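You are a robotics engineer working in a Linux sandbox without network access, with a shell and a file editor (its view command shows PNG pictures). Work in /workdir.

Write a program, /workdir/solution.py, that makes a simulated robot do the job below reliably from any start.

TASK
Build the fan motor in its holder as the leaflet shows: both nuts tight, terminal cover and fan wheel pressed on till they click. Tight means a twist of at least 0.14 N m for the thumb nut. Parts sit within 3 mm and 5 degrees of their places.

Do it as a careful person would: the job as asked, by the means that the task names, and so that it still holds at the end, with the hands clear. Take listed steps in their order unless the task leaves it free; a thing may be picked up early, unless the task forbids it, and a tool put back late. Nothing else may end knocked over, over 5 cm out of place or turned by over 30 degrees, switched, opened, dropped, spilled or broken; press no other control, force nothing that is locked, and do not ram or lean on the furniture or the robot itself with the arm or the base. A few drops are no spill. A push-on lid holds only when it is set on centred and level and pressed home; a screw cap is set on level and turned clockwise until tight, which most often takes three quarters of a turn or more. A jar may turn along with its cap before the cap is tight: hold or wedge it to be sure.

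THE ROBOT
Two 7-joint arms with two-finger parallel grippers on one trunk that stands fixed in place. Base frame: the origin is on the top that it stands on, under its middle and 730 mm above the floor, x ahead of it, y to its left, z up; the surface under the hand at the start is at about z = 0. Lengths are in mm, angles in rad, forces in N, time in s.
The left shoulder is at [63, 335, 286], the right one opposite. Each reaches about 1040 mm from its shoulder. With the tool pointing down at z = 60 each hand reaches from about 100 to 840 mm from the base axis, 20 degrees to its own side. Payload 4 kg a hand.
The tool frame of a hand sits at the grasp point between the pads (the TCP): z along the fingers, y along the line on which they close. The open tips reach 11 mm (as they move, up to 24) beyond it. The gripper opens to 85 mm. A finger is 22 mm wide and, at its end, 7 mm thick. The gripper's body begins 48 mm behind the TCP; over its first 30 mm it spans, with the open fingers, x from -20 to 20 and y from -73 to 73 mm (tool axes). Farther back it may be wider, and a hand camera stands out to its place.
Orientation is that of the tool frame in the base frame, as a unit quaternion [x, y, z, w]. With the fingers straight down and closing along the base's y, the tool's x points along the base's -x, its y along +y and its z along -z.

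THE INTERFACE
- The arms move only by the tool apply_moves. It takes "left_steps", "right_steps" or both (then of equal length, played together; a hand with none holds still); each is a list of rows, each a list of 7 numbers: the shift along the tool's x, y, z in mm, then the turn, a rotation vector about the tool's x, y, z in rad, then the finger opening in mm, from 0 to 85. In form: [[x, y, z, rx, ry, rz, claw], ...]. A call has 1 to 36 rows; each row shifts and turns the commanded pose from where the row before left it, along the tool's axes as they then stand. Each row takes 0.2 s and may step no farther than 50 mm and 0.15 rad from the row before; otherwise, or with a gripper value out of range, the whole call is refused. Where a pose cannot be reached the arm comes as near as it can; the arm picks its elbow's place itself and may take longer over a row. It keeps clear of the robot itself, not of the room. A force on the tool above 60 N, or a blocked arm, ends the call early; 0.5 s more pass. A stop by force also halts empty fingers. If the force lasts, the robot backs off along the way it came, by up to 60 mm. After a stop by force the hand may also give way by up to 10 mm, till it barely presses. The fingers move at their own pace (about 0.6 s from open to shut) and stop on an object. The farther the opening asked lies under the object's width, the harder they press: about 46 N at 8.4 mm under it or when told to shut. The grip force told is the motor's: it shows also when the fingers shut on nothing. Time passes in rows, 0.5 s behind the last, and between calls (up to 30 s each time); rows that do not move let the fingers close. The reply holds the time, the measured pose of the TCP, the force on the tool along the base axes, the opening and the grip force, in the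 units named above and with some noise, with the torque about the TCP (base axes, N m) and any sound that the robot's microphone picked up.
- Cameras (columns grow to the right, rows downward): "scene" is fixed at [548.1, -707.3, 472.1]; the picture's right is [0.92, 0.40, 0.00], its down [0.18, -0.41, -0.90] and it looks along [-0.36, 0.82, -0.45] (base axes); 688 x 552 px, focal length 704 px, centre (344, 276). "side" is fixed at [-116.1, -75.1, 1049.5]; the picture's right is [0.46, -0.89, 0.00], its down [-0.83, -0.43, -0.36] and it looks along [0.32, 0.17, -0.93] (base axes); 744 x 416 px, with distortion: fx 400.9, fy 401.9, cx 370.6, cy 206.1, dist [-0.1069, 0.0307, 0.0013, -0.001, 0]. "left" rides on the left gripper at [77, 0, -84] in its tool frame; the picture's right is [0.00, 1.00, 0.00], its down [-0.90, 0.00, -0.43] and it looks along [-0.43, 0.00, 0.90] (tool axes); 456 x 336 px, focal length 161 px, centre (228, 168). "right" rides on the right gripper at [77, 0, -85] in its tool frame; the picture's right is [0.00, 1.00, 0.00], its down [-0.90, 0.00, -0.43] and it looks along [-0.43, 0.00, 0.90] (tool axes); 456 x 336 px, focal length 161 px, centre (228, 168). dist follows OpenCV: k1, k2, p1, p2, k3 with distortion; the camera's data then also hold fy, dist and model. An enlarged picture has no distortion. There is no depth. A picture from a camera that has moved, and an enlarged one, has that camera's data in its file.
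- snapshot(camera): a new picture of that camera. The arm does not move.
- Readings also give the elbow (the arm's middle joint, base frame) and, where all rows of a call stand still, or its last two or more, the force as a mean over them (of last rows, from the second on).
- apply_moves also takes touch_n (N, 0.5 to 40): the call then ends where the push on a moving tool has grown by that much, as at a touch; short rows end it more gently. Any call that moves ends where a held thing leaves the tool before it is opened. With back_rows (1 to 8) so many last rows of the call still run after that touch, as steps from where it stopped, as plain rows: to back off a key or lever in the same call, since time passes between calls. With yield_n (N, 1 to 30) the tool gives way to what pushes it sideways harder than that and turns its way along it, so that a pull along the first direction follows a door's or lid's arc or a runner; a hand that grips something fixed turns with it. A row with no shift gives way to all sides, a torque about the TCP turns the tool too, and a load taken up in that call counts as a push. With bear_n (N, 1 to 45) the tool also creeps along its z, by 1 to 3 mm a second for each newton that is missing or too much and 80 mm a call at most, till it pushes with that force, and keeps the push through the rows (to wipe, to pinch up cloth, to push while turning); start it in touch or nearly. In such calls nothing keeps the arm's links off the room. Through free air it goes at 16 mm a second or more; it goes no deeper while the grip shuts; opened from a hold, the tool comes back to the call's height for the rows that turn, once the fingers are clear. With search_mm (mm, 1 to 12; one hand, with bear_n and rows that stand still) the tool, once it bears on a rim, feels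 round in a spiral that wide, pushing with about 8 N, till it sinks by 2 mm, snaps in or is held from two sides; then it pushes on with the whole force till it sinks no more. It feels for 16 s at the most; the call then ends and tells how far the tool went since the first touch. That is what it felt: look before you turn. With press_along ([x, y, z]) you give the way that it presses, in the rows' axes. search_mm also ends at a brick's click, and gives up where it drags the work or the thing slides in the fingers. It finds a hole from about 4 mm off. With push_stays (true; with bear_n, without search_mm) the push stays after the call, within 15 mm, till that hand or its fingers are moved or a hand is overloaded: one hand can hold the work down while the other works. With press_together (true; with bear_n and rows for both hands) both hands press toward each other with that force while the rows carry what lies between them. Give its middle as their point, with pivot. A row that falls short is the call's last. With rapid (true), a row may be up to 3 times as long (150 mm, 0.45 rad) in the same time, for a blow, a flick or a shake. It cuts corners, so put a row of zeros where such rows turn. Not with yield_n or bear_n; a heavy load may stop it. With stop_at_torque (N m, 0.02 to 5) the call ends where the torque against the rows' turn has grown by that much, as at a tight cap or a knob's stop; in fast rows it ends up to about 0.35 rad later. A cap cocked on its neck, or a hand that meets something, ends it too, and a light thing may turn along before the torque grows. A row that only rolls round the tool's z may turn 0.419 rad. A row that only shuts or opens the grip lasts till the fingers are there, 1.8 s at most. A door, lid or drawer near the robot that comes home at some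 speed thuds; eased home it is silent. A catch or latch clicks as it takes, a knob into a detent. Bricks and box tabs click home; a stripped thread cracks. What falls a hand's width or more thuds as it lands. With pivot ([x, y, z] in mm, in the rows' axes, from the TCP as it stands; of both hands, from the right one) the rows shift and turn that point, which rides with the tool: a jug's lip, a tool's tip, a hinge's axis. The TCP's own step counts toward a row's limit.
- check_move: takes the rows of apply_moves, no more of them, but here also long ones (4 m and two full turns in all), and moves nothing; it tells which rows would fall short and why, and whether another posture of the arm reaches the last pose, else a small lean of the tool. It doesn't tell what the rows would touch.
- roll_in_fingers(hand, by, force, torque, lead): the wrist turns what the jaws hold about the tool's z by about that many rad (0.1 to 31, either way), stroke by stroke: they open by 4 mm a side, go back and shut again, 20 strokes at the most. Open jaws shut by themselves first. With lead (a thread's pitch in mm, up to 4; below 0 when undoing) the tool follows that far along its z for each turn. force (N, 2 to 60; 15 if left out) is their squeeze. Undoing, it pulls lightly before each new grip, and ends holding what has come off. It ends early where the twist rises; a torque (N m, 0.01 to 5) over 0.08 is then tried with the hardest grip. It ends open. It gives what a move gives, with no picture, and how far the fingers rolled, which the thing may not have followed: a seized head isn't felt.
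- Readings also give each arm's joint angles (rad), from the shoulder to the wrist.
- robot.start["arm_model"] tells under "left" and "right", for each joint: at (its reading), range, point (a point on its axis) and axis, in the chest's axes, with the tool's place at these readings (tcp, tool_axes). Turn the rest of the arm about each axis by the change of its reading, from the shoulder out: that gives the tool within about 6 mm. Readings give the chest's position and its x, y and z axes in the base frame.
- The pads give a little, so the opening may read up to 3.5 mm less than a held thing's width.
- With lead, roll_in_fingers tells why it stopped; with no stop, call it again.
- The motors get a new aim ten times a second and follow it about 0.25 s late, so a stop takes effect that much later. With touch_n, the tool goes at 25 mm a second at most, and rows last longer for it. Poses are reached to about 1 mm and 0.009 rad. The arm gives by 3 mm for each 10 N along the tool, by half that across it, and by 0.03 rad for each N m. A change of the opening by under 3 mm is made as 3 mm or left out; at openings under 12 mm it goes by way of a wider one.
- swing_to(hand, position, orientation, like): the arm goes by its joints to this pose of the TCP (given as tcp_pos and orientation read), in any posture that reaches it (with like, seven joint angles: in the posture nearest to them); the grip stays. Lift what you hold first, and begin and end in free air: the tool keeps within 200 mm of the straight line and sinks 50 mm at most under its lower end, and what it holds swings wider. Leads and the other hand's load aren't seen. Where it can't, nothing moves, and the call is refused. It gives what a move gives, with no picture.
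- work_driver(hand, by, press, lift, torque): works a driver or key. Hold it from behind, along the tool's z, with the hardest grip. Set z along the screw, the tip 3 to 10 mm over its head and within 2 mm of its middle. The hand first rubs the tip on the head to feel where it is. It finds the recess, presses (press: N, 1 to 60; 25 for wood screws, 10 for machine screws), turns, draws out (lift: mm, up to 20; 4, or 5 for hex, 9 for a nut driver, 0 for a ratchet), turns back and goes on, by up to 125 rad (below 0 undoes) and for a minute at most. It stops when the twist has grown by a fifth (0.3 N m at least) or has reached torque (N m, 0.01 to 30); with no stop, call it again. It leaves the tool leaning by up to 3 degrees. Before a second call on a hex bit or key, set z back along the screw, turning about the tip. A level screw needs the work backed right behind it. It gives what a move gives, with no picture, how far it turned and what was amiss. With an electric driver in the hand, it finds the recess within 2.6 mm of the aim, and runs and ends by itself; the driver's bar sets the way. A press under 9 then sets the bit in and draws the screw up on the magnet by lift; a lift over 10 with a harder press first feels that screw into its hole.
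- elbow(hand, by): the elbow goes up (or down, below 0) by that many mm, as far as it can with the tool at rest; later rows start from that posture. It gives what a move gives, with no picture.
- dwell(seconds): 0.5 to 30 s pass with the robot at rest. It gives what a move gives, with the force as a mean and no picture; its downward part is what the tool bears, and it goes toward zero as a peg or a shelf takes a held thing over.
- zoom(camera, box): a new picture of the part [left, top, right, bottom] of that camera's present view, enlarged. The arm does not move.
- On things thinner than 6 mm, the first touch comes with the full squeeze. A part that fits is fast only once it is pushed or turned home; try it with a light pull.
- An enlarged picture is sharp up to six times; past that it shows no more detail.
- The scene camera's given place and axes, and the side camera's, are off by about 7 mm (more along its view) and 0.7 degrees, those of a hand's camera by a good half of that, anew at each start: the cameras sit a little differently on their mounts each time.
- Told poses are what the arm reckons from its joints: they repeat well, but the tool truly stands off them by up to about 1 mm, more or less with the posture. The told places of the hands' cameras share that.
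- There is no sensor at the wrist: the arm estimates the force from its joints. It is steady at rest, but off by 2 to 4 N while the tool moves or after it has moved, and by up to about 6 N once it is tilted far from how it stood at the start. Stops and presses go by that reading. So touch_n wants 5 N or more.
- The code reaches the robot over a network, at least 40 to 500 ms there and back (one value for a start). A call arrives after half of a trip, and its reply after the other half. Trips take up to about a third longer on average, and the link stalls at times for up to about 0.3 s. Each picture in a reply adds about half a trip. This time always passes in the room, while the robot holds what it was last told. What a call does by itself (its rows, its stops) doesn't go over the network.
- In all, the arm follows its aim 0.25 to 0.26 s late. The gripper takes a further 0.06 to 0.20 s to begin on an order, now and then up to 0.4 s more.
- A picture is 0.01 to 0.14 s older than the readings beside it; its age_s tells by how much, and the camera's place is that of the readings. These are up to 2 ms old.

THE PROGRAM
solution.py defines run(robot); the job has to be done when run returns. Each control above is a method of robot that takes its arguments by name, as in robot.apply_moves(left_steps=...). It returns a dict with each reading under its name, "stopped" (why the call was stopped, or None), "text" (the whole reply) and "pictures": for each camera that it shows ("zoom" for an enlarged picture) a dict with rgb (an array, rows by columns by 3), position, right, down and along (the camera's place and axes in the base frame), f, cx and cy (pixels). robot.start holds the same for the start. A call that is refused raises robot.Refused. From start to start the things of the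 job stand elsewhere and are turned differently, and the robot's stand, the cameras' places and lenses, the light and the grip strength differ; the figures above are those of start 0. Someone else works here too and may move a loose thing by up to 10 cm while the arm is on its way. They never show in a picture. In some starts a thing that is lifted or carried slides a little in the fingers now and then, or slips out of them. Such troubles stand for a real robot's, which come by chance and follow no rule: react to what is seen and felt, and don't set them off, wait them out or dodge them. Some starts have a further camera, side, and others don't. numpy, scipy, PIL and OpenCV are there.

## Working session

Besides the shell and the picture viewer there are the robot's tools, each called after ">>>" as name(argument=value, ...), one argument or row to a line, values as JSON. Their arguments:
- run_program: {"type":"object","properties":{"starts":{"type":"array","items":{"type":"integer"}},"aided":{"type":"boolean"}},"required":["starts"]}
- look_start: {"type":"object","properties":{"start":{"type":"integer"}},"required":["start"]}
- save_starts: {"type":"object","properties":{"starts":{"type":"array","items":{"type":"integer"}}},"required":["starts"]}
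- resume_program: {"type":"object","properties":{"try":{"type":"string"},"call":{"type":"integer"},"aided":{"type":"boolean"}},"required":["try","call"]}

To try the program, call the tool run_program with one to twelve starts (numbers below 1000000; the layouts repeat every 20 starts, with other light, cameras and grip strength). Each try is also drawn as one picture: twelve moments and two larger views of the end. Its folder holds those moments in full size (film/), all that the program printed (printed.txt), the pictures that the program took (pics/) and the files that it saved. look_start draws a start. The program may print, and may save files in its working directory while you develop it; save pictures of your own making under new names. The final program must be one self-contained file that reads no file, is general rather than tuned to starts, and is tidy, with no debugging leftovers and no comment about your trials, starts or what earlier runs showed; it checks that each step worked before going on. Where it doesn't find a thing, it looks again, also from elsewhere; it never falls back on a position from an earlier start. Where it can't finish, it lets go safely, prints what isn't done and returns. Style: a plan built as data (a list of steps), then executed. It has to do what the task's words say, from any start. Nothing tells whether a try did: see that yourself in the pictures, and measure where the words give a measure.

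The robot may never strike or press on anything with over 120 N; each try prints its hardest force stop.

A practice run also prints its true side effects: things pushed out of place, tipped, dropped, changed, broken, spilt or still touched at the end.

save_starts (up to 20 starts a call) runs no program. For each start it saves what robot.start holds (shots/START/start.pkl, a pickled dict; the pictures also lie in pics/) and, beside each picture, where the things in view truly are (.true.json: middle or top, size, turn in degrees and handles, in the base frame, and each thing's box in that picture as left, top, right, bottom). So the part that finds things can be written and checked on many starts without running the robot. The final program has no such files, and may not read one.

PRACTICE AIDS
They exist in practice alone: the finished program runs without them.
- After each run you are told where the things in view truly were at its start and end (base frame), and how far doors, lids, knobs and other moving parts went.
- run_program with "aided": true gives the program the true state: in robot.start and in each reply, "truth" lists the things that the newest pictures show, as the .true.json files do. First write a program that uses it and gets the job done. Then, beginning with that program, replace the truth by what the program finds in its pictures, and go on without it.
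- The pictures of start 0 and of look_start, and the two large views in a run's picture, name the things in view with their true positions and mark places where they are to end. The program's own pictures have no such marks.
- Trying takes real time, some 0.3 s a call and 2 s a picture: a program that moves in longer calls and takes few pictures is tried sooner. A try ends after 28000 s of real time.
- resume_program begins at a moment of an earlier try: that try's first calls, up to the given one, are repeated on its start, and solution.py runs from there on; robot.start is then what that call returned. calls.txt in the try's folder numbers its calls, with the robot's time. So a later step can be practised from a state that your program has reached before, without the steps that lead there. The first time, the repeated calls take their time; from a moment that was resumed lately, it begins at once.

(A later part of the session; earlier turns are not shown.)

```bash
cd /workdir && cat src/g_find.py
```

```text
# ---------------------------------------------------------------- finding things on the table

@dataclass
class Mark:
    """The patch by which a part is first spotted, its colours, the least turn after which the part
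    looks the same (0 if it is round), and the colours of the rest of it."""
    radius: float
    at: tuple
    colours: tuple
    period: float = 0.0
    elsewhere: tuple = ()

    @property
    def all_colours(self):
        return self.colours + self.elsewhere


GREY = (PLAIN, DARK, GLARE)
BRASS = (GOLD, GLARE)
MARKS = {
    "bracket": Mark(75, (0, 15, 14), GREY, 2 * np.pi),
    "bush": Mark(8, (0, 0, 8), (DARK,)),
    "spacer": Mark(7, (0, 0, 11), (BLUE,)),
    "collar": Mark(7.5, (0, 0, 6), (ORANGE,)),
    "nut": Mark(10.6, (0, 0, 14), BRASS),
    "cover": Mark(9, (0, 0, 9), (RED,), np.pi),
    "bridge": Mark(8, (0, 0, 10), BRASS, np.pi, GREY),
    "strap": Mark(22, (0, 0, 7), BRASS, np.pi),
    "stator": Mark(15, (0, TERMINAL, 18), (RED,), 2 * np.pi, GREY),
    "rotor": Mark(15, (0, 0, 27), GREY, 0, (MAT,)),
    "fan": Mark(55, (0, 0, 28), GREY, 2 * np.pi / 5),
}
STATIONS = (((140, 215, 0.0), (420, 215, 0.2)), ((280, 40, 0.9), (330, 330, -1.2)), ((330, 120, -2.4), (200, 90, 0.0)))


def spots(view, mark, height):
    """Places at that height, the clearest first, where the view shows a patch like the mark with mat round it."""
    cell = mark.radius / 4
    colours = view.on_table(view.colours, cell, height)
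    patch, seen = np.isin(colours, mark.colours), colours != UNSEEN

    def share(mask, blur):
        return np.divide(*(cv2.GaussianBlur(layer.astype(np.float32), (0, 0), blur) + floor
                           for layer, floor in ((mask, 0), (seen, 0.05))))

    response = (share(patch, 2.4) - share(patch, 5.6)) * seen * (share(colours == MAT, 5.6) > 0.1)
    peaks = (response > 0.25) & (response == ndimage.maximum_filter(response, 7))
    cells = np.argwhere(peaks)[np.argsort(-response[peaks])[:10]]
    return [np.array([*(at * cell + np.array(TABLE)[:, 0]), height]) for at in cells]


def likeness(view, kind, fit, others=(), on_mat=True):
    """From 0 to 1: how well edges, colours and the mat round it bear out that the part is at the fitted pose."""
    shape, mark = SHAPES[kind], MARKS[kind]
    colours, inside, blocked = view.silhouette(shape, fit.pose, others)
    right = np.isin(colours, mark.all_colours)[inside & ~blocked]
    score = fit.support * min(fit.count / 40, 1) * right.sum() / (len(right) + 2)
    if on_mat:
        away = ndimage.distance_transform_edt(~view.silhouette(shape, fit.pose, others, swept=True)[1])
        around = (colours == MAT)[(away > 2) & (away < 6) & ~blocked]
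        score *= 0.3 + 0.7 * around.sum() / (len(around) + 2)
    return score * view.covers(view.project(moved(fit.pose, shape.balls[:, :3]))).mean()


def period(kind, pose):
    """The least turn about the vertical after which a part in this pose looks the same; 0 for any turn."""
    return MARKS[kind].period if abs(pose[2, 2]) > 0.99 else 2 * np.pi


def sightings(view, kind, others=(), rest=UPRIGHT):
    """Likenesses and poses of what may be such a part, resting on the table in the given way."""
    shape, mark = SHAPES[kind], MARKS[kind]
    edges, patch = shape.edges(5000 * rest[2, :3]), moved(rest, mark.at)
    bounds = np.linalg.norm(shape.corners - mark.at, axis=1).max() + 15
    step = max(mark.radius / 12, 0.8)
    yaws = np.arange(0, period(kind, rest) + 1e-6, 3 / shape.radius)
    offsets = np.array([shift(x * step, y * step) for x in range(-3, 4) for y in range(-3, 4)])
    found = []
    for spot in spots(view, mark, patch[2]):
        near = view.crop(spot + list(itertools.product((-bounds, bounds), (-bounds, bounds), (-spot[2], shape.height))))
        poses = np.array([standing(*spot[:2], yaw) @ shift(*-patch[:2]) @ rest for yaw in yaws])
        blur = max(1.2, step * view.scale(spot) / 2)
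        pose = search_edges(near, edges, (offsets[:, None] @ poses).reshape(-1, 4, 4), blur)
        fit = refit([near], shape, pose, (3, 3, 0, 0, 0, 0.1 * (len(yaws) > 1)), others, (3 * blur, 3, 2, 1.5, 1.5))
        found.append((likeness(near, kind, fit, others), fit.pose))
    return found


def resting_pose(views, kind, others):
    """The likeness and the pose of a part that close views show resting on the table."""
    shape, best, evidence = SHAPES[kind], (0, None), 0
    for rest in rests(kind):
        found = [entry for view in views for entry in sightings(view, kind, others, rest)]
        spin = 0.1 * bool(period(kind, rest))
        for _, pose in sorted(found, key=lambda entry: -entry[0])[:3]:
            fit = refit(views, shape, pose, (1, 1, 0.7, 0.03, 0.03, spin), others)
            score = np.mean([likeness(view, kind, fit, others) for view in views])
            if fit.count * (score - 0.33) > evidence and score > 0.42:
                level = refit(views, shape, pose, (1, 1, 0, 0, 0, spin), others) if rest is UPRIGHT else fit
                best, evidence = (score, level.pose), fit.count * (score - 0.33)
    return best


def scattered(poses, centre, radius, spread, random):
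    """The poses, each shifted and turned about a centre at random, by about `spread` at that radius."""
    steps = np.tile(np.eye(4), (len(poses), 1, 1))
    steps[:, :3, :3] = Rotation.from_rotvec(random.normal(0, min(spread / radius, 0.35), (len(poses), 3))).as_matrix()
    steps[:, :3, 3] = random.normal(0, min(spread / 2, 3), (len(poses), 3))
    return poses @ shift(*centre) @ steps @ shift(*np.negative(centre))


def clearance(points, solids):
    """How far the points lie from the table and the solids; below zero inside one of them."""
    return np.min([points[..., 2]] + [shape.distance(moved(inverse(pose), points)) for shape, pose in solids], 0)


def likely_poses(views, kind, rest, seeds, solids, random):
    """A few poses, from a swarm that starts with the part's mark at the seeds, that suit the stray edges."""
    shape, mark = SHAPES[kind], MARKS[kind]
    edges = shape.edges(5000 * rest[2, :3])
    ways = np.array([turn(z=yaw) @ shift(*-moved(rest, mark.at)) @ rest for yaw in np.arange(0, 6.3, 0.1)])
    poses = random.choice(ways, len(seeds))
    poses[:, :3, 3] += seeds
    for copies, spread, blur, samples, cell, kept in ((1, 14, 3.3, 30, 8, 300), (30, 6, 2, 60, 8, 100),
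                                                      (60, 4, 1.3, 100, 8, 30), (100, 2, 0.7, 150, 25, 4)):
        if len(poses):
            poses = scattered(np.repeat(poses, copies, 0), mark.at, shape.radius, spread, random)
            poses = poses[np.argsort(-sum(view.merits(edges[::len(edges) // samples + 1], poses, blur) for view in views))]
            firsts = np.unique(moved(poses, [mark.at, (0, 0, 0)]) // cell, axis=0, return_index=True)[1]
            poses = poses[np.sort(firsts)[:3 * kept]]
            poses = poses[clearance(moved(poses, shape.balls[::3, :3]), solids).min(1) > -3 - 1.5 * blur][:kept]
    return poses


def tumbled_pose(views, kind, centre, reach, solids):
    """The likeness and the pose of a part that lies in any way, on the table or the solids, within reach of a point."""
    shape, mark, random = SHAPES[kind], MARKS[kind], np.random.default_rng(0)
    strays = [StrayEdges(view, centre, solids) for view in views]
    seeds = centre + random.uniform(-reach, reach, (4000 * reach, 3))
    gaps = clearance(seeds, solids)
    hits = sum(np.isin(view.colours_at(seeds), mark.all_colours) for view in views)
    seeds = seeds[(gaps > 1) & (gaps < max(mark.at[2], 10) + 4) & (hits > 1)]
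    seeds = random.choice(seeds, 600 * reach) if len(seeds) else seeds
    best, evidence = (0, None), 0
    for rest in rests(kind) + [tipped(40, 0, 0)]:
        for pose in likely_poses(strays, kind, rest, seeds, solids, random):
            fit = refit(views, shape, pose, (2, 2, 2, 0.2, 0.2, 0.2), solids, (8, 5, 5, 3, 2, 2, 1.5, 1.5))
            score = np.mean([likeness(view, kind, fit, solids, on_mat=False) for view in views])
            pose = fit.pose if mark.period else fit.pose @ turn(z=np.arctan2(-fit.pose[2, 1], -fit.pose[2, 0]))
            gaps = clearance(moved(pose, shape.balls[:, :3]), solids)
            if fit.count * (score - 0.45) > evidence and gaps.min() > -5 and gaps.mean() > 2:
                best, evidence = (score, pose), fit.count * (score - 0.45)
    return best


def in_shadow(points, eye, balls):
    """Which of the points lie behind the balls as seen from the eye."""
    rays, centres = unit(points - eye), balls[:, :3] - eye
    spans = np.linalg.norm(centres, axis=1)
    widths = np.sqrt(np.maximum(1 - ((balls[:, 3] + 10) / spans) ** 2, 0))
    return np.any([rays @ centre > width for centre, width in zip(unit(centres), widths)], 0)


class Scout(Bench):
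    """Finds the bracket, the parts and whatever else stands on the table."""

    def __init__(self, robot, kinds):
        super().__init__(robot)
        self.kinds = Counter(kinds)
        self.views = []
        self.mistaken = []
        self.falls = []
        self.attempt = 0

    @property
    def missing(self):
        return self.kinds - Counter(thing.kind for thing in self.fitted + self.loose)

    def lying(self, kind):
        return [thing for thing in self.loose if thing.kind == kind]

    def look_round(self, stations):
        """Takes overviews with both hands from these stations."""
        for hand, (x, y, yaw) in itertools.product(self.hands, stations):
            tool = pointing_down(yaw * hand.sign)
            tool = shift(*((x, y * hand.sign, 450) - moved(tool, CAMERA_MOUNT[:3, 3]))) @ tool
            joints = self.posture(hand, tool, 85)
            if joints is not None:
                self.travel(hand, tool, joints)
                hand.go(claw=85, rest=3)
                other = self.other(hand)
                body = [MAST_BALLS, hand.arm.column, *hand.arm.links(hand.joints)[1:], other.arm.balls(tuple(other.joints))]
                self.views.append((hand, hand.overview(), np.vstack(body)))

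    def find_bracket(self, step):
        self.motor = None
        self.look_round(STATIONS[self.attempt % len(STATIONS)])
        score, pose = max((found for _, view, _ in self.views for found in sightings(view, "bracket")),
                          key=lambda found: found[0], default=(0, None))
        if score < 0.35:
            raise Trouble("the bracket is not in sight")
        self.motor = pose
        for hand in reversed(self.hands):
            self.calibrate(hand)

    def views_from(self, hand, tools, points, margin):
        """Enlarged pictures of the points, from those of the tool poses that the hand can take."""
        views = []
        for tool in tools:
            joints = self.posture(hand, tool, hand.opening)
            if joints is not None:
                with contextlib.suppress(NoWay):
                    self.travel(hand, tool, joints)
                    hand.go(rest=2)
                    views.append(hand.look(points, margin))
        return views

    def calibrate(self, hand):
        """Finds how the camera sits on the hand, from views of the bracket all round."""
        shape = SHAPES["bracket"]
        tools = [self.motor @ turn(z=yaw) @ shift(back, 0, height) @ pointing_down(0) for yaw, back, height in (
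            (np.pi, 77, 150), (np.pi, 0, 165), (0, 77, 150), (0, 0, 165), (-np.pi / 2, 0, 165))]
        views = self.views_from(hand, tools, moved(self.motor, shape.corners[::2] + (0, 0, PLATE)), 15)
        if len(views) < 3:
            raise Trouble(f"the {hand.side} hand cannot get round the bracket")
        nearby = [shift(x, y) @ self.motor for x in range(-20, 21, 2) for y in range(-20, 21, 2)]
        motor = np.mean([search_edges(view, view.edges(shape, self.motor), nearby, 3.0) for view in views], 0)

        def sight(view):
            return view, shape, (), lambda values: inverse(view.camera @ twist(values[:6])) @ motor @ twist(values[6:])

        fit = fit_edges([sight(view) for view in views], (5, 5, 5, 0.01, 0.01, 0.01, 3, 3, 0, 0, 0, 0.02),
                        (20, 14, 10, 8, 5, 3, 2, 2, 1.5, 1.5))
        if fit.support < 0.4:
            raise Trouble("the bracket does not show clearly")
        hand.lens = hand.lens @ twist(fit.values[:6])
        self.motor = motor @ twist(fit.values[6:])

    def find_parts(self, step):
        """Finds the parts that are still to be fitted, looking from further stations while one is missing."""
        self.loose = []
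        for round_, stations in enumerate(STATIONS):
            if round_ or not self.views:
                self.look_round(stations)
            self.take_stock(slice(1))
            self.take_stock(slice(1, None))
            self.map_clutter()
            for thing in self.lying(step.kind):
                if not thing.inspected and not self.inspect(thing):
                    self.loose.remove(thing)
                    self.map_clutter()
            if self.missing[step.kind] and not round_:
                self.hunt(step.kind)
            if not self.missing:
                break
        self.take_stock(slice(None), least=0.35)
        self.map_clutter()
        self.views = []

    def take_stock(self, ways, least=0.5):
        """Adds the likeliest sightings of missing parts, for a slice of the ways in which they may rest."""
        found = []
        for hand, view, _ in self.views:
            view.camera = view.tool @ CAMERA_MOUNT @ hand.lens
            found += [(score, Thing(kind, pose), view) for kind in self.missing for rest in rests(kind)[ways]
                      for score, pose in sightings(view, kind, self.solids(), rest) if score > 0.3]

        def merit(score, thing, view):
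            echo = max((s for s, t, v in found if v is not view and thing.is_near(t, 6)), default=0)
            doubt = sum(thing.is_near(t, 30) for t in self.mistaken)
            return score + 0.3 * echo - 0.3 * doubt - max(0, distance(thing.pose, self.motor) - 400) / 400

        for value, thing in sorted(((merit(*entry), entry[1]) for entry in found), key=lambda entry: -entry[0]):
            balls = np.vstack([placed(thing.pose, thing.shape.balls), (*thing.middle, 8)])
            if value > least and self.missing[thing.kind] and self.things_gap(balls) > -4:
                self.loose.append(thing)

    def views_round(self, centre, points, margin):
        """Enlarged pictures of the points from several sides."""
        def stations(hand):
            for lean in (0, 0.5, -0.5):
                tools = [shift(*centre) @ pointing_down(yaw, lean) @ shift(25, 0, -115) for yaw in range(6)]
                tools = [tool for tool in tools if self.posture(hand, tool, 60) is not None]
                if tools:
                    return tools
            return []

        hand = max(self.hands, key=lambda hand: len(stations(hand)))
        hand.go(claw=60, rest=1)
        return self.views_from(hand, stations(hand), points, margin)

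    def search(self, views, kind, centre, reach, skip=None):
        solids = self.solids(skip) + [(HOLDER, self.motor)]
        near = [(shape, pose) for shape, pose in solids if distance(pose, shift(*centre)) < shape.radius + reach + 120]
        return tumbled_pose(views, kind, centre, reach, near) if len(views) > 1 else (0, None)

    def inspect(self, thing):
        """Looks closely how a part lies, on the table or else on or against something. Returns whether it is there."""
        views = self.views_round(thing.middle, thing.corners, 25)
        found = [resting_pose(views, thing.kind, self.solids(thing))]
        if found[0][0] < 0.55:
            found.append(self.search(views, thing.kind, moved(thing.pose, MARKS[thing.kind].at), 20, thing))
        _, pose = max(found, key=lambda entry: entry[0])
        if pose is None:
            self.mistaken.append(thing)
        else:
            thing.pose, thing.inspected = pose, True
        return thing.inspected

    def hunt(self, kind):
        """Looks for a part that may have fallen onto the motor, or onto something near where it left the hand."""
        for spot in (moved(self.motor, (0, 15, 0)), *self.falls[-1:]):
            box = spot + list(itertools.product((-65, 65), (-65, 65), (0, 90)))
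            _, pose = self.search(self.views_round(spot + (0, 0, 80), box, 15), kind, spot + (0, 0, 50), 100)
            if pose is not None:
                return self.loose.append(Thing(kind, pose))

    def map_clutter(self):
        """Takes all that hides the mat, and is no known part or flat tape, for an obstacle.

        Small obstacles are taken to be low, and large ones to rise steeply away from the robot.
        """
        layers = [view.on_table(view.colours, CELL) for _, view, _ in self.views]
        mat = np.any([colours == MAT for colours in layers], 0)
        points = np.pad(np.argwhere(~mat) * CELL + np.array(TABLE)[:, 0], ((0, 0), (0, 1)))
        covered, light = np.zeros((2, *mat.shape), bool)
        for (_, view, body), colours in zip(self.views, layers):
            clear = view.unhidden(points, self.solids()) & ~in_shadow(points, view.camera[:3, 3], body)
            red = view.on_table(view.rgb[..., 0].copy(), CELL, outside=0)
            covered[~mat] |= clear
            light[~mat] |= clear & (red[~mat] > 1.3 * np.median(red[colours == MAT]))
        for (shape, pose), height in itertools.product(self.solids(), (5, 25)):
            covered[~mat] &= shape.distance(moved(inverse(pose), points + (0, 0, height))) > 6
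        covered &= ~light | ndimage.binary_opening(covered, np.ones((8, 8)))
        covered = ndimage.binary_opening(covered, np.ones((2, 2)))
        depth = ndimage.distance_transform_edt(~mat) * CELL
        rows = np.arange(len(mat))[:, None]
        run = (rows - np.maximum.accumulate(rows * mat)) * CELL
        large = ndimage.binary_propagation(covered & (depth > 50), mask=covered)
        heights = covered * (20 + np.where(large, 1.5 * run, np.minimum(depth, 40)))
        self.clutter = np.dstack([cv2.distanceTransform((heights <= level).astype(np.uint8), cv2.DIST_L2, 5).clip(0, 99) * CELL
                                  for level in (0, *LEVELS[:-1])])
```

```bash
cd /workdir && cat src/h_work.py
```

```text
# ---------------------------------------------------------------- taking parts up and setting them down

SIDES = (0.0, np.pi)
ENDS = (np.pi / 2, -np.pi / 2)
ROUND = tuple(np.arange(24) * np.pi / 12)
SLIGHT_LEANS = (0.0, 0.2, -0.2)
ALL_LEANS = SLIGHT_LEANS + (0.4, -0.4, 0.55, -0.55, 0.7, 0.85)
TIPPING_LEANS = ALL_LEANS + (-0.7, -0.79, -0.87, 0.79)
HOVER = 85.0
HANDOVER = shift(420, 0, 270)


@dataclass
class Grip:
    """A way to hold a part that lies as `rest`: its width there, how high the finger tips end, and the tool's yaws."""
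    width: float
    tips: float
    yaws: tuple = ROUND
    squeeze: float = 6.0
    at: tuple = (0.0, 0.0)
    cost: float = 0.0
    slack: float = 11.0
    rest: np.ndarray = field(default_factory=lambda: UPRIGHT)

    @property
    def opening(self):
        return min(self.width + self.slack, 85.0)

    def tool(self, yaw, pitch):
        """The tool's pose in the part's frame."""
        aside = np.clip(-16 * np.sin(pitch), -6, 6)
        height = self.tips + (11 - abs(aside)) * abs(np.sin(pitch))
        tips = inverse(self.rest) @ shift(*self.at, height) @ pointing_down(yaw, pitch)
        return tips @ shift(-aside, 0, -tip_reach(self.width))


BAR_GRIPS = [Grip(22, 2, SIDES), Grip(76, 2, ENDS, cost=1.0)] + [Grip(22, 2, SIDES, at=(x, 0), cost=0.8) for x in (-20, 20)]
GRIPS = {
    "bush": [Grip(16, 4, squeeze=5)],
    "spacer": [Grip(12.3, 5)],
    "collar": [Grip(15, 2)],
    "nut": [Grip(21.5, 12)],
    "cover": [Grip(12.6, 4.5, SIDES), Grip(20.6, 4.5, ENDS, cost=0.5)],
    "bridge": BAR_GRIPS,
    "strap": BAR_GRIPS,
    "stator": [Grip(72, 2, ENDS, 9, (0, 9))],
    "rotor": [Grip(15, 32.8), Grip(6, 46, cost=0.5)],
    "fan": [Grip(22, 35), Grip(22, 35, rest=rests("fan")[-1])],
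}


def grips_on(thing):
    """The grips that suit the way in which the thing lies."""
    ways = [(UPRIGHT, None)] + [(rest @ turn(z=spin), width) for rest, width in FALLS[thing.kind] for spin in SIDES]
    rest, width = max(ways, key=lambda way: way[0][2, :3] @ thing.pose[2, :3])
    grips = [Grip(width, 2, SIDES, 5, rest=rest)] if width else GRIPS[thing.kind]
    if abs(rest[2, 2]) < 0.01:
        grips.append(Grip(thing.shape.height, 2, ENDS, 5, moved(rest, thing.shape.middle)[:2], 1.0, rest=rest))
    if thing.corners[:, 2].max() > moved(rest, thing.shape.corners)[:, 2].max() + 4:
        grips = grips + [replace(grip, tips=grip.tips + 2.5, cost=grip.cost + 1) for grip in grips]
    return grips + [replace(grip, slack=4.5, cost=grip.cost + 3) for grip in grips]


def off_table(tool, opening):
    """The tool pose, raised if need be so that the fingers clear the table."""
    fingers = placed(tool, finger_balls(opening))
    return shift(z=max(0, 1 - (fingers[:, 2] - fingers[:, 3]).min())) @ tool


@dataclass
class Grasp:
    """A hand, its pose on a thing, and where the thing is to go, with the postures above either place."""
    hand: Hand
    thing: Thing
    grip: Grip
    tool: np.ndarray
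    posture: np.ndarray
    goal: np.ndarray
    goal_posture: np.ndarray
    cost: float


class Carrier(Scout):
    """Picks parts up, and sets them down on the table."""

    def __init__(self, robot, kinds):
        super().__init__(robot, kinds)
        self.tried = []

    def best_grasp(self, thing, goals, leans, rise):
        """The easiest grasp that suits both the thing's place and one of the poses that goals(tool) gives."""
        options = []
        for hand, grip, pitch in itertools.product(self.hands, grips_on(thing), leans):
            for yaw in grip.yaws:
                tool = grip.tool(yaw, pitch)
                wrist = moved(thing.pose @ tool, (0, 0, -WRIST_BEHIND_TCP))
                if wrist[2] > 0 and hand.arm.in_reach(wrist):
                    stretch = abs(np.linalg.norm(wrist - hand.arm.shoulder) - 450) / 300
                    crossing = max(0, -hand.sign * wrist[1]) / 500
                    fingers = placed(thing.pose @ tool, finger_balls(grip.opening))
                    cramp = max(0, 10 - self.room_gap(fingers, thing)) / 10
                    repeats = sum(other is hand and np.linalg.norm(earlier - wrist) < 40
                                  and axis @ (thing.pose @ tool)[:3, 0] > 0.7 for other, earlier, axis in self.tried)
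                    cost = 3 * abs(pitch) + grip.cost + stretch ** 2 + crossing + cramp + 0.7 * repeats
                    options.append((cost, hand, grip, tool))
        best = None
        for cost, hand, grip, tool in sorted(options, key=lambda option: option[0]):
            if best and cost > best.cost:
                break
            posture = self.posture_above(hand, thing.pose @ tool, grip.opening, HOVER)
            if posture is None:
                continue
            cost += 0.03 * abs(posture[6] - hand.joints[6]) + 0.2 * max(0, abs(posture[6]) - 2.4)
            for goal in goals(tool):
                if best and cost > best.cost:
                    break
                if (goal @ tool)[2, 2] > -0.55:
                    continue
                there = self.posture_above(hand, off_table(goal @ tool, grip.width), grip.opening, rise)
                if there is not None:
                    total = cost + 0.03 * abs(there[6] - posture[6]) + 0.5 * max(0, abs(there[6]) - 2.2)
                    if best is None or total < best.cost:
                        best = Grasp(hand, thing, grip, tool, posture, goal, there, total)
        return best

    def neighbours(self, thing):
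        return [(shape, pose) for shape, pose in self.solids(thing) if distance(pose, thing.pose) < 160]

    def pick(self, grasp):
        hand, thing, grip, shape = grasp.hand, grasp.thing, grasp.grip, grasp.thing.shape
        spin = 0.05 * bool(period(thing.kind, thing.pose))
        tool = thing.pose @ grasp.tool
        self.tried.append((hand, moved(tool, (0, 0, -WRIST_BEHIND_TCP)), tool[:3, 0]))
        hand.go(claw=grip.opening, rest=1)
        self.travel(hand, shift(z=HOVER) @ tool, grasp.posture)
        hand.go(rest=2)
        view, others = hand.look(thing.corners, 12), self.neighbours(thing)
        nearby = [shift(x, y) @ thing.pose for x in range(-7, 8) for y in range(-7, 8)]
        pose = search_edges(view, view.edges(shape, thing.pose, others), nearby, 2.0)
        fit = refit([view], shape, pose, (2, 2, 0, 0, 0, spin), others)
        if fit.support < 0.7 and likeness(view, thing.kind, fit, others, on_mat=thing.corners[:, 2].min() < 3) < 0.45:
            self.mistaken.append(thing)
            raise Trouble(f"the {thing.kind} is not where it was seen")
        thing.pose = fit.pose
        tool = thing.pose @ grasp.tool
        hand.glide(shift(z=HOVER - 15) @ tool, shift(z=np.ptp(thing.corners[:, 2]) + 6 - grip.tips) @ tool)
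        hand.go(tool, step=4, rest=1, touch_n=10)
        if distance(hand.tool, tool) > 3.5:
            raise Trouble(f"the fingers do not get down beside the {thing.kind}")
        hand.go(claw=grip.width - grip.squeeze, rest=3)
        if not hand.grips or abs(hand.opening - grip.width + 1.5) > 4:
            raise Trouble(f"the fingers missed the {thing.kind}")
        view = hand.look(thing.corners)
        centred = view.tool @ inverse(grasp.tool)
        centred[2, 3] = thing.pose[2, 3]
        fit = refit([view], GRIPPED_SHAPES[thing.kind], centred, (1, 1, 0, 0, 0, spin / 2), others)
        if fit.support < 0.3:
            raise Trouble(f"the {thing.kind} does not sit well in the fingers")
        outline = view.outline(GRIPPED_SHAPES[thing.kind], fit.pose, others)
        hand.holding = Thing(thing.kind, inverse(view.tool) @ fit.pose, outline)
        self.loose.remove(thing)
        hand.glide(shift(z=12) @ hand.aim, step=4)
        hand.glide(shift(z=HOVER - 12) @ hand.aim, step=25)

    def watch_held(self, hand, view):
        """Checks that the part is still in the fingers, and finds how it sits there."""
        part = hand.holding
        if not hand.grips:
            raise Trouble(f"the {part.kind} has slipped out")
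        pose = view.tool @ part.pose
        fit = refit([view], part.outline, pose, (0.2, 0.5, 1, 0.003, 0.02, 0.03), axes=view.tool)
        if fit.support < 0.6:
            pads = view.tool @ shift(z=tip_reach(hand.opening) - 5)
            slides = [pads @ shift(x, 0, z) @ turn(y=pitch) @ inverse(pads) @ pose
                      for x in range(-5, 6) for z in range(-4, 9) for pitch in np.linspace(-0.2, 0.2, 11)]
            slid = search_edges(view, view.edges(part.outline, pose), slides, 2.0)
            other = refit([view], part.outline, slid, (1, 0.5, 1, 0.003, 0.03, 0.03), axes=view.tool)
            fit = other if other.support > fit.support + 0.12 else fit
        if fit.support < 0.5:
            raise Trouble(f"the {part.kind} has shifted in the fingers")
        part.pose = inverse(view.tool) @ fit.pose

    def free_places(self, shape, rests, count=4):
        """Poses on the table, within easy reach, at which the shape rests so and has room round it for the fingers."""
        radius = shape.radius + 30
        spots = [(x, y) for x in range(180, 441, 20) for y in range(-300, 301, 20) if abs(y - self.motor[1, 3]) < 300]
        spots.sort(key=lambda spot: np.hypot(spot[0] - 300, spot[1] / 2))
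        places = []
        for spot in spots:
            if len(places) < count and all(np.hypot(*np.subtract(spot, place)) > 70 for place in places):
                if self.room_gap(np.array([(*spot, 10, radius)])) > 0:
                    places.append(spot)
        return [standing(*spot, yaw) @ shift(*-moved(rest, shape.middle)[:2]) @ rest
                for rest in rests for spot in places for yaw in ROUND[::3]]

    def set_down(self, hand, goal, posture):
        part = hand.holding
        tool = off_table(goal @ inverse(part.pose), hand.opening)
        self.travel(hand, shift(z=HOVER) @ tool, posture)
        hand.glide(shift(z=12) @ tool, step=20)
        hand.go(shift(z=-6) @ tool, step=1, touch_n=7)
        hand.go(claw=hand.opening + 11, rest=2)
        hand.holding = None
        self.loose.append(Thing(part.kind, goal))
        hand.glide(shift(z=HOVER) @ hand.aim, step=15)

    def rearrange(self, thing):
        """Stands a part upright at a handy place. Failing that, lays it so that this can be done next."""
        def grasp_to(start, goals):
            leans = ALL_LEANS if start.pose[2, 2] > 0.8 else TIPPING_LEANS
            return self.best_grasp(start, lambda tool: goals, leans, HOVER)

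        if thing.kind == "fan" and thing.pose[2, 2] < 0:
            return self.turn_over(thing)
        upright = self.free_places(thing.shape, [UPRIGHT])
        grasp = grasp_to(thing, upright)
        if grasp is None and thing.pose[2, 2] < 0.8:
            on_side = [rest for rest in rests(thing.kind) if abs(rest[2, 2]) < 0.01]
            places = [place for place in self.free_places(thing.shape, on_side, 2)
                      if grasp_to(Thing(thing.kind, place), upright)]
            grasp = (grasp_to(thing, places + [place @ turn(z=np.pi) for place in places])
                     or grasp_to(thing, self.free_places(thing.shape, [grips_on(thing)[0].rest])))
        if grasp is None:
            beside = [other for other in self.loose if other is not thing and other.pose[2, 2] > 0.8
                      and other.shape.distance(moved(inverse(other.pose), thing.middle)) < thing.shape.radius + 35]
            grasp = next(filter(None, (grasp_to(other, self.free_places(other.shape, [UPRIGHT])) for other in beside)), None)
        if grasp is None:
            raise Trouble(f"the {thing.kind} is out of reach")
        self.pick(grasp)
        self.set_down(grasp.hand, grasp.goal, grasp.goal_posture)

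    def turn_over(self, thing):
        """Takes a part that stands on its head by the foot, and passes it to the other hand to be set down."""
        grasp = self.best_grasp(thing, lambda tool: [thing.pose], ALL_LEANS, HOVER)
        if grasp is None:
            raise Trouble(f"the {thing.kind} is out of reach")
        self.pick(grasp)
        giver, taker, grip = grasp.hand, self.other(grasp.hand), GRIPS[thing.kind][0]

        def bring(hand, tools, move):
            options = [(tool, self.posture(hand, tool, hand.opening)) for tool in tools]
            options = [option for option in options if option[1] is not None]
            if not options:
                raise Trouble(f"the {thing.kind} cannot be passed over")
            move(hand, *min(options, key=lambda option: abs(option[1][6] - hand.joints[6])))

        level = HANDOVER @ turn(x=giver.sign * np.pi / 2)
        bring(giver, [level @ turn(z=yaw) @ inverse(giver.holding.pose) for yaw in ROUND], self.travel)
        taker.go(claw=grip.opening + 8, rest=1)
        pose = giver.tool @ giver.holding.pose
        bring(taker, [pose @ grip.tool(yaw, 0) @ shift(z=-70) for yaw in ROUND], self.follow)
        taker.glide(taker.aim @ shift(z=70), step=5, rest=1, touch_n=10)
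        taker.go(claw=grip.width - grip.squeeze, rest=3)
        taker.holding, giver.holding = Thing(thing.kind, inverse(taker.tool) @ pose), None
        giver.go(claw=grip.opening + 8, rest=2)
        giver.glide(giver.aim @ shift(z=-70), step=10)
        self.let_go()

    def let_go(self):
        """Frees both hands and lifts them clear. A part that is being carried goes back on the table."""
        for hand in self.hands:
            if hand.holding and hand.grips:
                hand.rise(self.top + 12 - (hand.aim @ hand.holding.pose)[2, 3] + hand.aim[2, 3])
                for goal in self.free_places(hand.holding.shape, rests(hand.holding.kind)):
                    tool = off_table(goal @ inverse(hand.holding.pose), hand.opening)
                    posture = self.posture_above(hand, tool, min(hand.opening + 11, 85), HOVER)
                    if posture is not None:
                        self.set_down(hand, goal, posture)
                        break
                else:
                    raise Trouble(f"there is no room to set the {hand.holding.kind} down")
            elif hand.holding:
                self.falls.append(hand.tool[:3, 3] * (1, 1, 0))
            hand.holding = None
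            if hand.grips:
                hand.go(claw=hand.opening + 9, rest=2)
            hand.rise(self.top + 50)
```

```bash
cd /workdir && cat src/i_build.py; cat tmp/rec.py tmp/dev.py
```

```text
# ---------------------------------------------------------------- building the motor

NUT_PITCH = 0.8
NUT_TORQUE = 0.25
ATTEMPTS = 7


@dataclass
class Step:
    """What to do, with which part, where its foot ends in the bracket's frame, and at what height it enters."""
    action: str
    kind: str = ""
    seat: tuple = ()
    entry: float = STUD_TOP

    def __str__(self):
        return f"{self.action.replace('_', ' ')} {self.kind}".strip()


class Builder(Carrier):
    """The actions of the plan. Each raises Trouble unless it finds that it has worked."""

    def carry_out(self, step):
        self.tried, self.delivered = [], False
        for self.attempt in range(ATTEMPTS):
            try:
                if self.attempt:
                    self.let_go()
                return getattr(self, step.action)(step)
            except Trouble as trouble:
                print(f"{step}: {trouble}")
        raise Trouble(f"{step} failed {ATTEMPTS} times")

    def watch_motor(self, hand, blinds=(), close=()):
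        """Finds the motor anew as this hand sees it from where it is, past the shapes in `blinds`."""
        views = [hand.look(moved(self.motor, SHAPES["bracket"].corners * (1, 1, 0.8) + (0, 0, PLATE)), 4), *close]
        for view in views:
            view.blinds += blinds
        motor, built = self.motor, self.assembly()

        def sight(view, shape, pose):
            others = [other for other in built if other[1] is not pose]
            return view, shape, others, lambda values: inverse(view.camera) @ motor @ twist(values) @ inverse(motor) @ pose

        fit = fit_edges([sight(view, *solid) for view in views for solid in built], (2, 2, 1, 0, 0, 0.015),
                        (12, 8, 5, 3, 2, 1.5, 1.5))
        if fit.support < 0.2 or abs(motor[2, 3] + fit.values[2]) > 2.5:
            raise Trouble("the bracket does not show in its holder")
        self.motor = motor @ twist(fit.values)

    def stand_over(self, seat, height):
        """Brings the handier hand upright over a point of the motor. Returns it and its yaw on the motor."""
        options = []
        for hand, yaw in itertools.product(self.hands, SIDES):
            tool = self.motor @ shift(*seat[:2], height) @ pointing_down(yaw)
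            joints = self.posture(hand, tool, 30)
            if joints is not None:
                cost = np.abs(joints - hand.joints).max() + 10 * max(0, abs(joints[6]) - 1.6)
                options.append((cost + distance(tool, hand.tool) / 100, hand, yaw, tool, joints))
        if not options:
            raise Trouble("no hand gets over the motor")
        _, hand, yaw, tool, joints = min(options, key=lambda option: option[0])
        hand.go(claw=30, rest=1)
        self.travel(hand, tool, joints)
        hand.go(rest=2)
        return hand, yaw

    def height_on_motor(self, hand, kind, place, highest):
        """How far the part shows above a place in the bracket's frame, or None if it is not seen over it."""
        shape = SHAPES[kind]
        self.watch_motor(hand, [(shape, self.motor @ place)])
        pose = self.motor @ place
        others = [solid for solid in self.assembly() if distance(solid[1], pose) > 7 or solid[0] is not shape]
        view = hand.look(moved(pose, np.vstack([shape.corners, shape.corners + (0, 0, highest)])), max(6, 50 - shape.radius))
        yaws = np.arange(0, MARKS[kind].period, 0.04) if kind == "fan" else [0]
        sigmas = (0.4, 0.4, 2, 0.01, 0.01, 0.02 * bool(MARKS[kind].period))
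        best, height = 0.5, None
        for model, lowest in itertools.product((shape, GRIPPED_SHAPES[kind]), np.arange(0, highest, 9)):
            poses = [pose @ standing(0, 0, yaw, z) for z in np.arange(lowest, min(lowest + 9, highest + 1)) for yaw in yaws]
            fit = refit([view], model, search_edges(view, view.edges(model, poses[0], others), poses, 2.0), sigmas, others)
            score = likeness(view, kind, fit, others, on_mat=False)
            if score > best:
                best, height = score, fit.pose[2, 3] - pose[2, 3]
        return height

    # -- sliding a part on

    def grasp_for(self, step, things):
        seat = self.motor @ shift(*step.seat)
        repeat = MARKS[step.kind].period

        def goals(tool):
            if repeat >= np.pi:
                return [seat @ turn(z=yaw) for yaw in np.arange(0, 6, repeat)]
            return [seat @ turn(z=yaw - np.arctan2(-tool[1, 0], -tool[0, 0])) for yaw in SIDES]

        leans = ALL_LEANS if step.kind == "rotor" else SLIGHT_LEANS
        grasps = [self.best_grasp(thing, goals, leans, self.top + 12 - step.seat[2])
                  for thing in things if thing.pose[2, 2] > 0.8]
        return min(filter(None, grasps), key=lambda grasp: grasp.cost, default=None)

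    def fetch(self, step):
        """A grasp by which a part on the table can be put on. If none lies well, one is rearranged first."""
        for moves in range(6):
            things = self.lying(step.kind)
            if not things:
                raise Trouble(f"no {step.kind} is in sight")
            things = [thing for thing in things if distance(thing.pose, self.motor) < 90] or things
            for thing in things:
                doubtful = self.attempt or moves or thing.pose[2, 2] < 0.99
                if doubtful and not thing.inspected and not self.inspect(thing):
                    raise Trouble(f"the {thing.kind} is not where it was seen")
            grasp = self.grasp_for(step, things)
            if grasp:
                return grasp
            self.rearrange(things[-1])
        return None

    def lower(self, hand, step, place):
        """Lines the held part up over its place and lowers it, feeling for the hole if it stops short."""
        part = hand.holding

        def tool(height):
            return self.motor @ shift(z=height - step.seat[2]) @ place @ inverse(part.pose)

        def foot():
            return (inverse(self.motor) @ hand.tool @ part.pose)[:3, 3] - step.seat

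        hand.rise(tool(self.top + 10)[2, 3])
        hand.glide(tool(self.top + 12), step=10, rest=3)
        close = hand.look(moved(hand.tool @ part.pose, np.vstack([part.shape.corners, (0, 0, -20)])), 6)
        self.watch_held(hand, close)
        self.watch_motor(hand, [(part.shape, close.tool @ part.pose)], [close])
        hand.glide(tool(self.top + 6), tool(step.entry + 4), step=5, rest=2, touch_n=15)
        hand.go(tool(step.seat[2] - 6), step=1.5, touch_n=12)
        for _ in range(2):
            if foot()[2] > 2 and np.hypot(*foot()[:2]) < 6 and hand.grips:
                hand.go(rest=3, bear_n=14, search_mm=3, press_along=(-hand.aim[2, :3]).tolist())
        entered = foot()[2] < max(2, step.entry - step.seat[2] - 8) and np.hypot(*foot()[:2]) < 6
        return entered or not hand.grips

    def slide_on(self, step):
        """Puts a part on. After a mishap it may be on its seat already, hang above it, or lie anywhere."""
        place, height = shift(*step.seat), None
        if self.delivered or self.attempt > 1:
            hand, _ = self.stand_over(step.seat, 190)
            height = self.height_on_motor(hand, step.kind, place, step.entry - step.seat[2] + 3)
        if height is None:
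            if self.attempt:
                self.find_parts(step)
            grasp = self.fetch(step)
        elif height > 3:
            self.loose = [thing for thing in self.loose if thing.corners[:, 2].min() < PLATE]
            self.loose.append(Thing(step.kind, self.motor @ shift(z=height) @ place))
            grasp = self.grasp_for(step, self.loose[-1:])
        else:
            return self.fitted.append(Thing(step.kind, place))
        if grasp is None:
            raise Trouble(f"no grasp on the {step.kind} fits the motor")
        self.pick(grasp)
        hand, place = grasp.hand, inverse(self.motor) @ grasp.goal
        for other in self.hands:
            other.sounds = ""
        self.travel(hand, shift(z=self.top + 12 - step.seat[2]) @ grasp.goal @ inverse(hand.holding.pose), grasp.goal_posture)
        self.delivered = True
        if not any(self.lower(hand, step, place) for _ in range(3)):
            raise Trouble(f"the {step.kind} does not go on")
        hand.holding = None
        hand.go(claw=grasp.grip.width + 8, rest=2)
        hand.rise(max(self.top, step.seat[2] + grasp.thing.shape.height) + 45)
        hand.go(rest=2)
        height = self.height_on_motor(hand, step.kind, place, 6)
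        if height is None or height > 3:
            raise Trouble(f"the {step.kind} does not show at its seat")
        self.fitted.append(Thing(step.kind, place))

    # -- fastening

    def strokes(self, hand, count, squeeze, sink):
        """Turns the nut between the fingers, in strokes short enough to keep them off the shaft."""
        opened, shut = 28.0, GRIPS["nut"][0].width - squeeze
        rows = [[0, 0, 0, 0, 0, -0.34, opened]] * 5 + [[0, 0, sink, 0, 0, 0, shut]] + [[0, 0, 0, 0, 0, 0.34, shut]] * 5
        rows += [[0, 0, 0, 0, 0, 0, shut], [0, 0, 0, 0, 0, 0, opened]]
        for _ in range(count):
            stopped = hand.call("apply_moves", **{hand.side + "_steps": rows})["stopped"]
            hand.aim = hand.tool if stopped else hand.aim @ shift(z=sink)
            if stopped:
                raise Trouble(stopped)

    def screw_tight(self, step):
        nut, grip = self.fitted[-1], GRIPS["nut"][0]
        hand, yaw = self.stand_over(step.seat, self.top + 45)
        height = self.height_on_motor(hand, "nut", shift(*step.seat), 8)
        if height is None:
            raise Trouble("the nut does not show on its stud")
        tool = self.motor @ shift(*step.seat) @ shift(z=max(height, 0)) @ grip.tool(yaw, 0)
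        hand.glide(shift(z=15) @ tool, claw=28, step=15)
        hand.glide(tool, step=3, touch_n=12)
        hand.glide(tool @ turn(z=0.85))
        count = int(max(height, 0) / NUT_PITCH * 2 * np.pi / 1.7) + 3
        self.strokes(hand, count, 3, max(height, 0) / count)
        self.strokes(hand, 2, 6, 0)
        hand.glide(hand.aim @ turn(z=-1.25), rest=1)
        reply = hand.call("roll_in_fingers", hand=hand.side, by=0.8, force=15, torque=NUT_TORQUE)
        hand.aim, hand.claw = hand.tool, hand.opening
        hand.rise(self.top + 45)
        hand.go(rest=2)
        height = self.height_on_motor(hand, "nut", shift(*step.seat), 8)
        if "rose to the torque" not in reply["text"] or height is None or height > 2:
            raise Trouble("the nut is not tight yet")
        nut.pose = shift(*step.seat)

    def press_home(self, step):
        """Presses the part with the shut finger tips, harder and harder, till it clicks."""
        part = self.fitted[-1]

        def clicked():
            return any("snap" in hand.sounds for hand in self.hands)

        if not clicked():
            hand, yaw = self.stand_over(step.seat, self.top + 45)
            self.watch_motor(hand)
            tool = self.motor @ shift(*step.seat) @ shift(z=part.shape.height + tip_reach(0)) @ pointing_down(yaw)
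            hand.go(claw=0, rest=3)
            if hand.opening > 3:
                raise Trouble("the fingers do not shut")
            hand.glide(shift(z=12) @ tool, step=8)
            hand.go(shift(z=-4) @ tool, step=1, touch_n=8)
            for force in (22, 30, 38, 45):
                if not clicked():
                    hand.go(rest=6, bear_n=force)
            if not clicked():
                hand.go(shift(z=-3) @ hand.aim, step=1, rest=3)
            hand.rise(self.top + 45)
        if not clicked():
            raise Trouble(f"the {step.kind} has not clicked")
        part.pose[2, 3] = step.seat[2]

    def check_motor(self, step):
        """Checks that the finished motor stands in its holder."""
        self.watch_motor(self.stand_over((-45, 0), self.top + 60)[0])

    def withdraw(self):
        self.let_go()
        for hand in self.hands:
            self.park(hand)


# ---------------------------------------------------------------- the plan

PLAN = [
    Step("find_bracket"),
    Step("find_parts"),
    Step("slide_on", "bush", (-STUD, 0, PLATE)),
    Step("slide_on", "bush", (STUD, 0, PLATE)),
    Step("slide_on", "bridge", (0, 0, 26)),
    Step("slide_on", "stator", (0, 0, 40)),
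    Step("slide_on", "rotor", (0, 0, 24), entry=40),
    Step("slide_on", "spacer", (-STUD, 0, 54)),
    Step("slide_on", "spacer", (STUD, 0, 54)),
    Step("slide_on", "collar", (0, 0, 64), entry=100),
    Step("slide_on", "strap", (0, 0, 73), entry=100),
    Step("slide_on", "nut", (-STUD, 0, 86)),
    Step("screw_tight", "nut", (-STUD, 0, 81)),
    Step("slide_on", "nut", (STUD, 0, 86)),
    Step("screw_tight", "nut", (STUD, 0, 81)),
    Step("slide_on", "cover", (0, TERMINAL, 64), entry=70),
    Step("press_home", "cover", (0, TERMINAL, 63)),
    Step("slide_on", "fan", (0, 0, 88.5), entry=100),
    Step("press_home", "fan", (0, 0, 87)),
    Step("check_motor"),
]


def run(robot):
    builder = Builder(robot, [step.kind for step in PLAN if step.action == "slide_on"])
    for index, step in enumerate(PLAN):
        try:
            builder.carry_out(step)
        except Trouble as trouble:
            print(f"{trouble}. Not done:", ", ".join(map(str, PLAN[index:])))
            break
    try:
        builder.withdraw()
    except Trouble as trouble:
        print(f"The hands are not parked: {trouble}")
import pickle as _pk, time as _time, traceback as _tb
class Recorder:
    def __init__(s,robot):
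        s._r=robot; s.start=robot.start; s.Refused=robot.Refused; s.log=[]; s.tag=''; s.npic=0
    def __getattr__(s,name):
        def f(**kw):
            try: r=getattr(s._r,name)(**kw)
            except s.Refused as e:
                s.log.append(dict(name=name,kw=kw,refused=str(e),tag=s.tag)); print('  REFUSED',name,e); raise
            q={k:v for k,v in r.items() if k!='pictures'}
            q['pictures']={c:{k:v for k,v in p.items() if k!='rgb'} for c,p in r.get('pictures',{}).items()}
            s.npic+=len(q['pictures'])
            s.log.append(dict(name=name,kw=kw,reply=q,tag=s.tag))
            return r
        return f
    def dump(s):
        _pk.dump(dict(start=s.start,log=s.log),open('log.pkl','wb'))
# ======== development overlay (not part of the final program)
import os as _os, sys as _sys
LOG=open('trace.txt','w')
def P(*a):
    print(*[np.round(x,2) if isinstance(x,(np.ndarray,float)) else x for x in a],file=LOG,flush=True)
np.set_printoptions(precision=2,suppress=True,linewidth=170)
G={}
def _name(shape): return [n for n,s in [*SHAPES.items(),*GRIPPED_SHAPES.items()] if s.middle is shape.middle][0]
def _caller(n=2): return _sys._getframe(n).f_code.co_name
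_refit=refit
def refit(views,shape,pose,*a,**k):
    f=_refit(views,shape,pose,*a,**k)
    if _caller() not in('sightings','resting_pose','tumbled_pose'):
        if _caller() not in('resting_pose','tumbled_pose'): P('   fit',_caller(),_name(shape),'pic',len(G['r'].log),f.values[:3],np.degrees(f.values[3:]).round(1),'sup',f.support,f.count)
        G['fits'].append(dict(call=len(G['r'].log),who=_caller(),kind=_name(shape),start=pose,pose=f.pose,support=f.support,camera=views[0].camera,tool=views[0].tool,
            others=[(_name(s),p) for s,p in (a[1] if len(a)>1 else ())]))
    return f
_fe=fit_edges
def fit_edges(*a,**k):
    f=_fe(*a,**k)
    if _caller() in('watch_motor','calibrate'): P('   fit',_caller(),'pic',len(G['r'].log),f.values[:3],np.degrees(f.values[3:6]).round(2),f.values[6:8],'sup',f.support,f.count)
    return f
_lk=likeness
def likeness(*a,**k):
    s=_lk(*a,**k)
    if _caller() not in('sightings','<listcomp>','resting_pose','tumbled_pose'): P('     likeness',float(s))
    return s
_call=Hand.call
def _hc(h,control,**kw):
    r=_call(h,control,**kw)
    if control!='zoom' and (r['stopped'] or r.get('heard') or 'bear_n' in kw or control=='roll_in_fingers'):
        B=G['B']; part=h.tool@h.holding.pose if h.holding else h.tool
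        if B.motor is not None: part=inverse(B.motor)@part
        ex=[l for l in r['text'].split('\n') if not l.startswith(('left','right','time','chest','stopped in','heard'))]
        P('   >',len(G['r'].log),_caller(3),{k:v for k,v in kw.items() if k in('touch_n','bear_n')},'at',part[:3,3].round(1),'F',h.force,'w',h.opening,(r['stopped'] or '').split('):')[-1][:60],r.get('heard') or '',' '.join(ex)[:150])
    return r
Hand.call=_hc
_pick=Carrier.pick
def _pk2(s,g):
    P('  pick',g.thing.kind,g.hand.side,g.thing.pose[:3,3].round(),'lean',round(180-np.degrees(tilt(g.thing.pose@g.tool))),round(180-np.degrees(tilt(g.goal@g.tool))),'w',g.grip.width,g.grip.at,'cost',g.cost,'call',len(G['r'].log),'staging'*bool(distance(g.goal,s.motor@shift(z=50))>70))
    _pick(s,g); P('    holds',g.hand.opening,g.hand.readings[g.hand.side+'_grip_force'])
Carrier.pick=_pk2
_ts=Scout.take_stock
def _ts2(s,w,**k):
    m=bool(s.missing); _ts(s,w,**k)
    if w.start or (k and m): P('  stock',len(s.views),' '.join(f"{t.kind}({t.middle[0]:.0f},{t.middle[1]:.0f}{'/%.0f'%np.degrees(tilt(t.pose)) if t.pose[2,2]<.99 else ''})" for t in s.loose),'MISSING'*bool(s.missing),dict(s.missing) or '')
Scout.take_stock=_ts2
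_hom=Builder.height_on_motor
def _hom2(*a,**k):
    h=_hom(*a,**k); P('     height',h); return h
Builder.height_on_motor=_hom2
_in=Scout.inspect
def _in2(s,t):
    n=len(G['fits']); p0=t.pose; a=len(G['r'].log); G['r'].tag='inspect'
    try: return _in(s,t)
    finally:
        G['r'].tag=''; del G['fits'][n:]; G.setdefault('insp',[]).append(dict(a=a,b=len(G['r'].log),kind=t.kind,start=p0,pose=t.pose,others=[(_name(x),p) for x,p in s.solids(t)]))
        P('  inspect',t.kind,'calls',a,len(G['r'].log),moved(p0,t.shape.middle).round(),'->',t.middle.round(1),'tilt',round(np.degrees(tilt(t.pose))),G.pop('scores',''))
Scout.inspect=_in2
def _scored(f):
    def g(*a):
        r=f(*a); G['scores']=G.get('scores','')+' %s %.2f'%(f.__name__[:4],r[0]); return r
    return g
resting_pose,tumbled_pose=_scored(resting_pose),_scored(tumbled_pose)
_hu=Scout.hunt
def _hu2(s,k):
    n=len(s.loose); P('  hunt',k,'call',len(G['r'].log),s.falls[-1:]); _hu(s,k); P('  hunted',[(t.middle.round(),round(np.degrees(tilt(t.pose)))) for t in s.loose[n:]],G.pop('scores',''))
Scout.hunt=_hu2
def tilt(pose): return np.arccos(np.clip(pose[2,2],-1,1))
_lr=Scout.look_round
def _lr2(s,*a):
    G['r'].tag='survey'; _lr(s,*a); G['r'].tag=''
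Scout.look_round=_lr2
_lg=Carrier.let_go
def _lg2(s):
    if _caller()=='carry_out': _save(s,'r%d'%len(G['r'].log))
    _lg(s)
Carrier.let_go=_lg2
_print=print
def print(*a,**k):
    _print(*a,**k) if 'file' in k else (_print('[%d]'%len(G['r'].log),*[str(x)[:160] for x in a]),_print('!!',len(G['r'].log),*a,file=LOG,flush=True))
def _save(B,name):
    G['states'][name]=_pk.dumps(dict(index=G['i'],call=len(G['r'].log)+G['base'],motor=B.motor,fitted=[(t.kind,t.pose) for t in B.fitted],loose=[(t.kind,t.pose) for t in B.loose],
      readings={k:v for k,v in B.hands[0].readings.items() if k not in('pictures','arm_model')},hands=[(h.lens,h.aim,h.claw,h.sounds,h.holding and (h.holding.kind,h.holding.pose)) for h in B.hands]))
_co=Builder.carry_out
def _co2(B,step):
    G['B']=B; G['i']=[s is step for s in PLAN].index(True); R=G.get('resume')
    if R:
        if G['i']<R['index']: return
        G['resume']=None; B.motor=R['motor']; B.fitted=[Thing(*x) for x in R['fitted']]; B.loose=[Thing(*x) for x in R['loose']]; B.clutter=R['clutter']
        B.hands[0].readings.update(R['readings']); B.hands[0].readings.update(G['now'])
        for h,(l,a,c,so,ho) in zip(B.hands,R['hands']): h.lens,h.aim,h.claw,h.sounds,h.holding=l,a,c,so,ho and Thing(*ho)
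        if R['name'][0]=='r':
            act=getattr(B,step.action)
            def first(st): delattr(B,step.action); raise Trouble('resumed')
            setattr(B,step.action,first)
    _save(B,'s%d'%G['i']); P('STEP',G['i'],str(step),'call',len(G['r'].log),'t',B.hands[0].readings['time'])
    _co(B,step)
    if G['i']>=STOP_AFTER: raise KeyboardInterrupt
Builder.carry_out=_co2
_run=run
STOP_AFTER=99; RESUME=None
def run(robot):
    robot=G['r']=Recorder(robot); G.update(states={},fits=[],base=0)
    if RESUME:
        D=_pk.load(open(f'/workdir/runs/{RESUME[0]}/states.pkl','rb')); G['now']={k:v for k,v in robot.start.items() if k!='pictures'}
        G['resume']=_pk.loads(D['states'][RESUME[1]])|dict(clutter=None if D['clutter'] is None else D['clutter'].astype(float),name=RESUME[1]); G['base']=G['resume']['call']
        robot.start=_pk.load(open(f'/workdir/runs/{RESUME[0]}/log.pkl','rb'))['start']
    try: _run(robot)
    except KeyboardInterrupt: pass
    except Exception: _tb.print_exc(file=LOG); LOG.flush(); print('CRASH',_tb.format_exc()[-300:])
    finally:
        robot.dump(); B=G['B']; P('END t',B.hands[0].readings['time'],'cpu',_time.process_time(),'MB',__import__('resource').getrusage(0).ru_maxrss//1024)
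        _pk.dump(dict(states=G['states'],insp=G.get('insp',[]),fits=G['fits'],clutter=None if B.clutter is None else B.clutter.clip(-5,120).astype(np.int8),lens=[h.lens for h in B.hands]),open('states.pkl','wb'))
```

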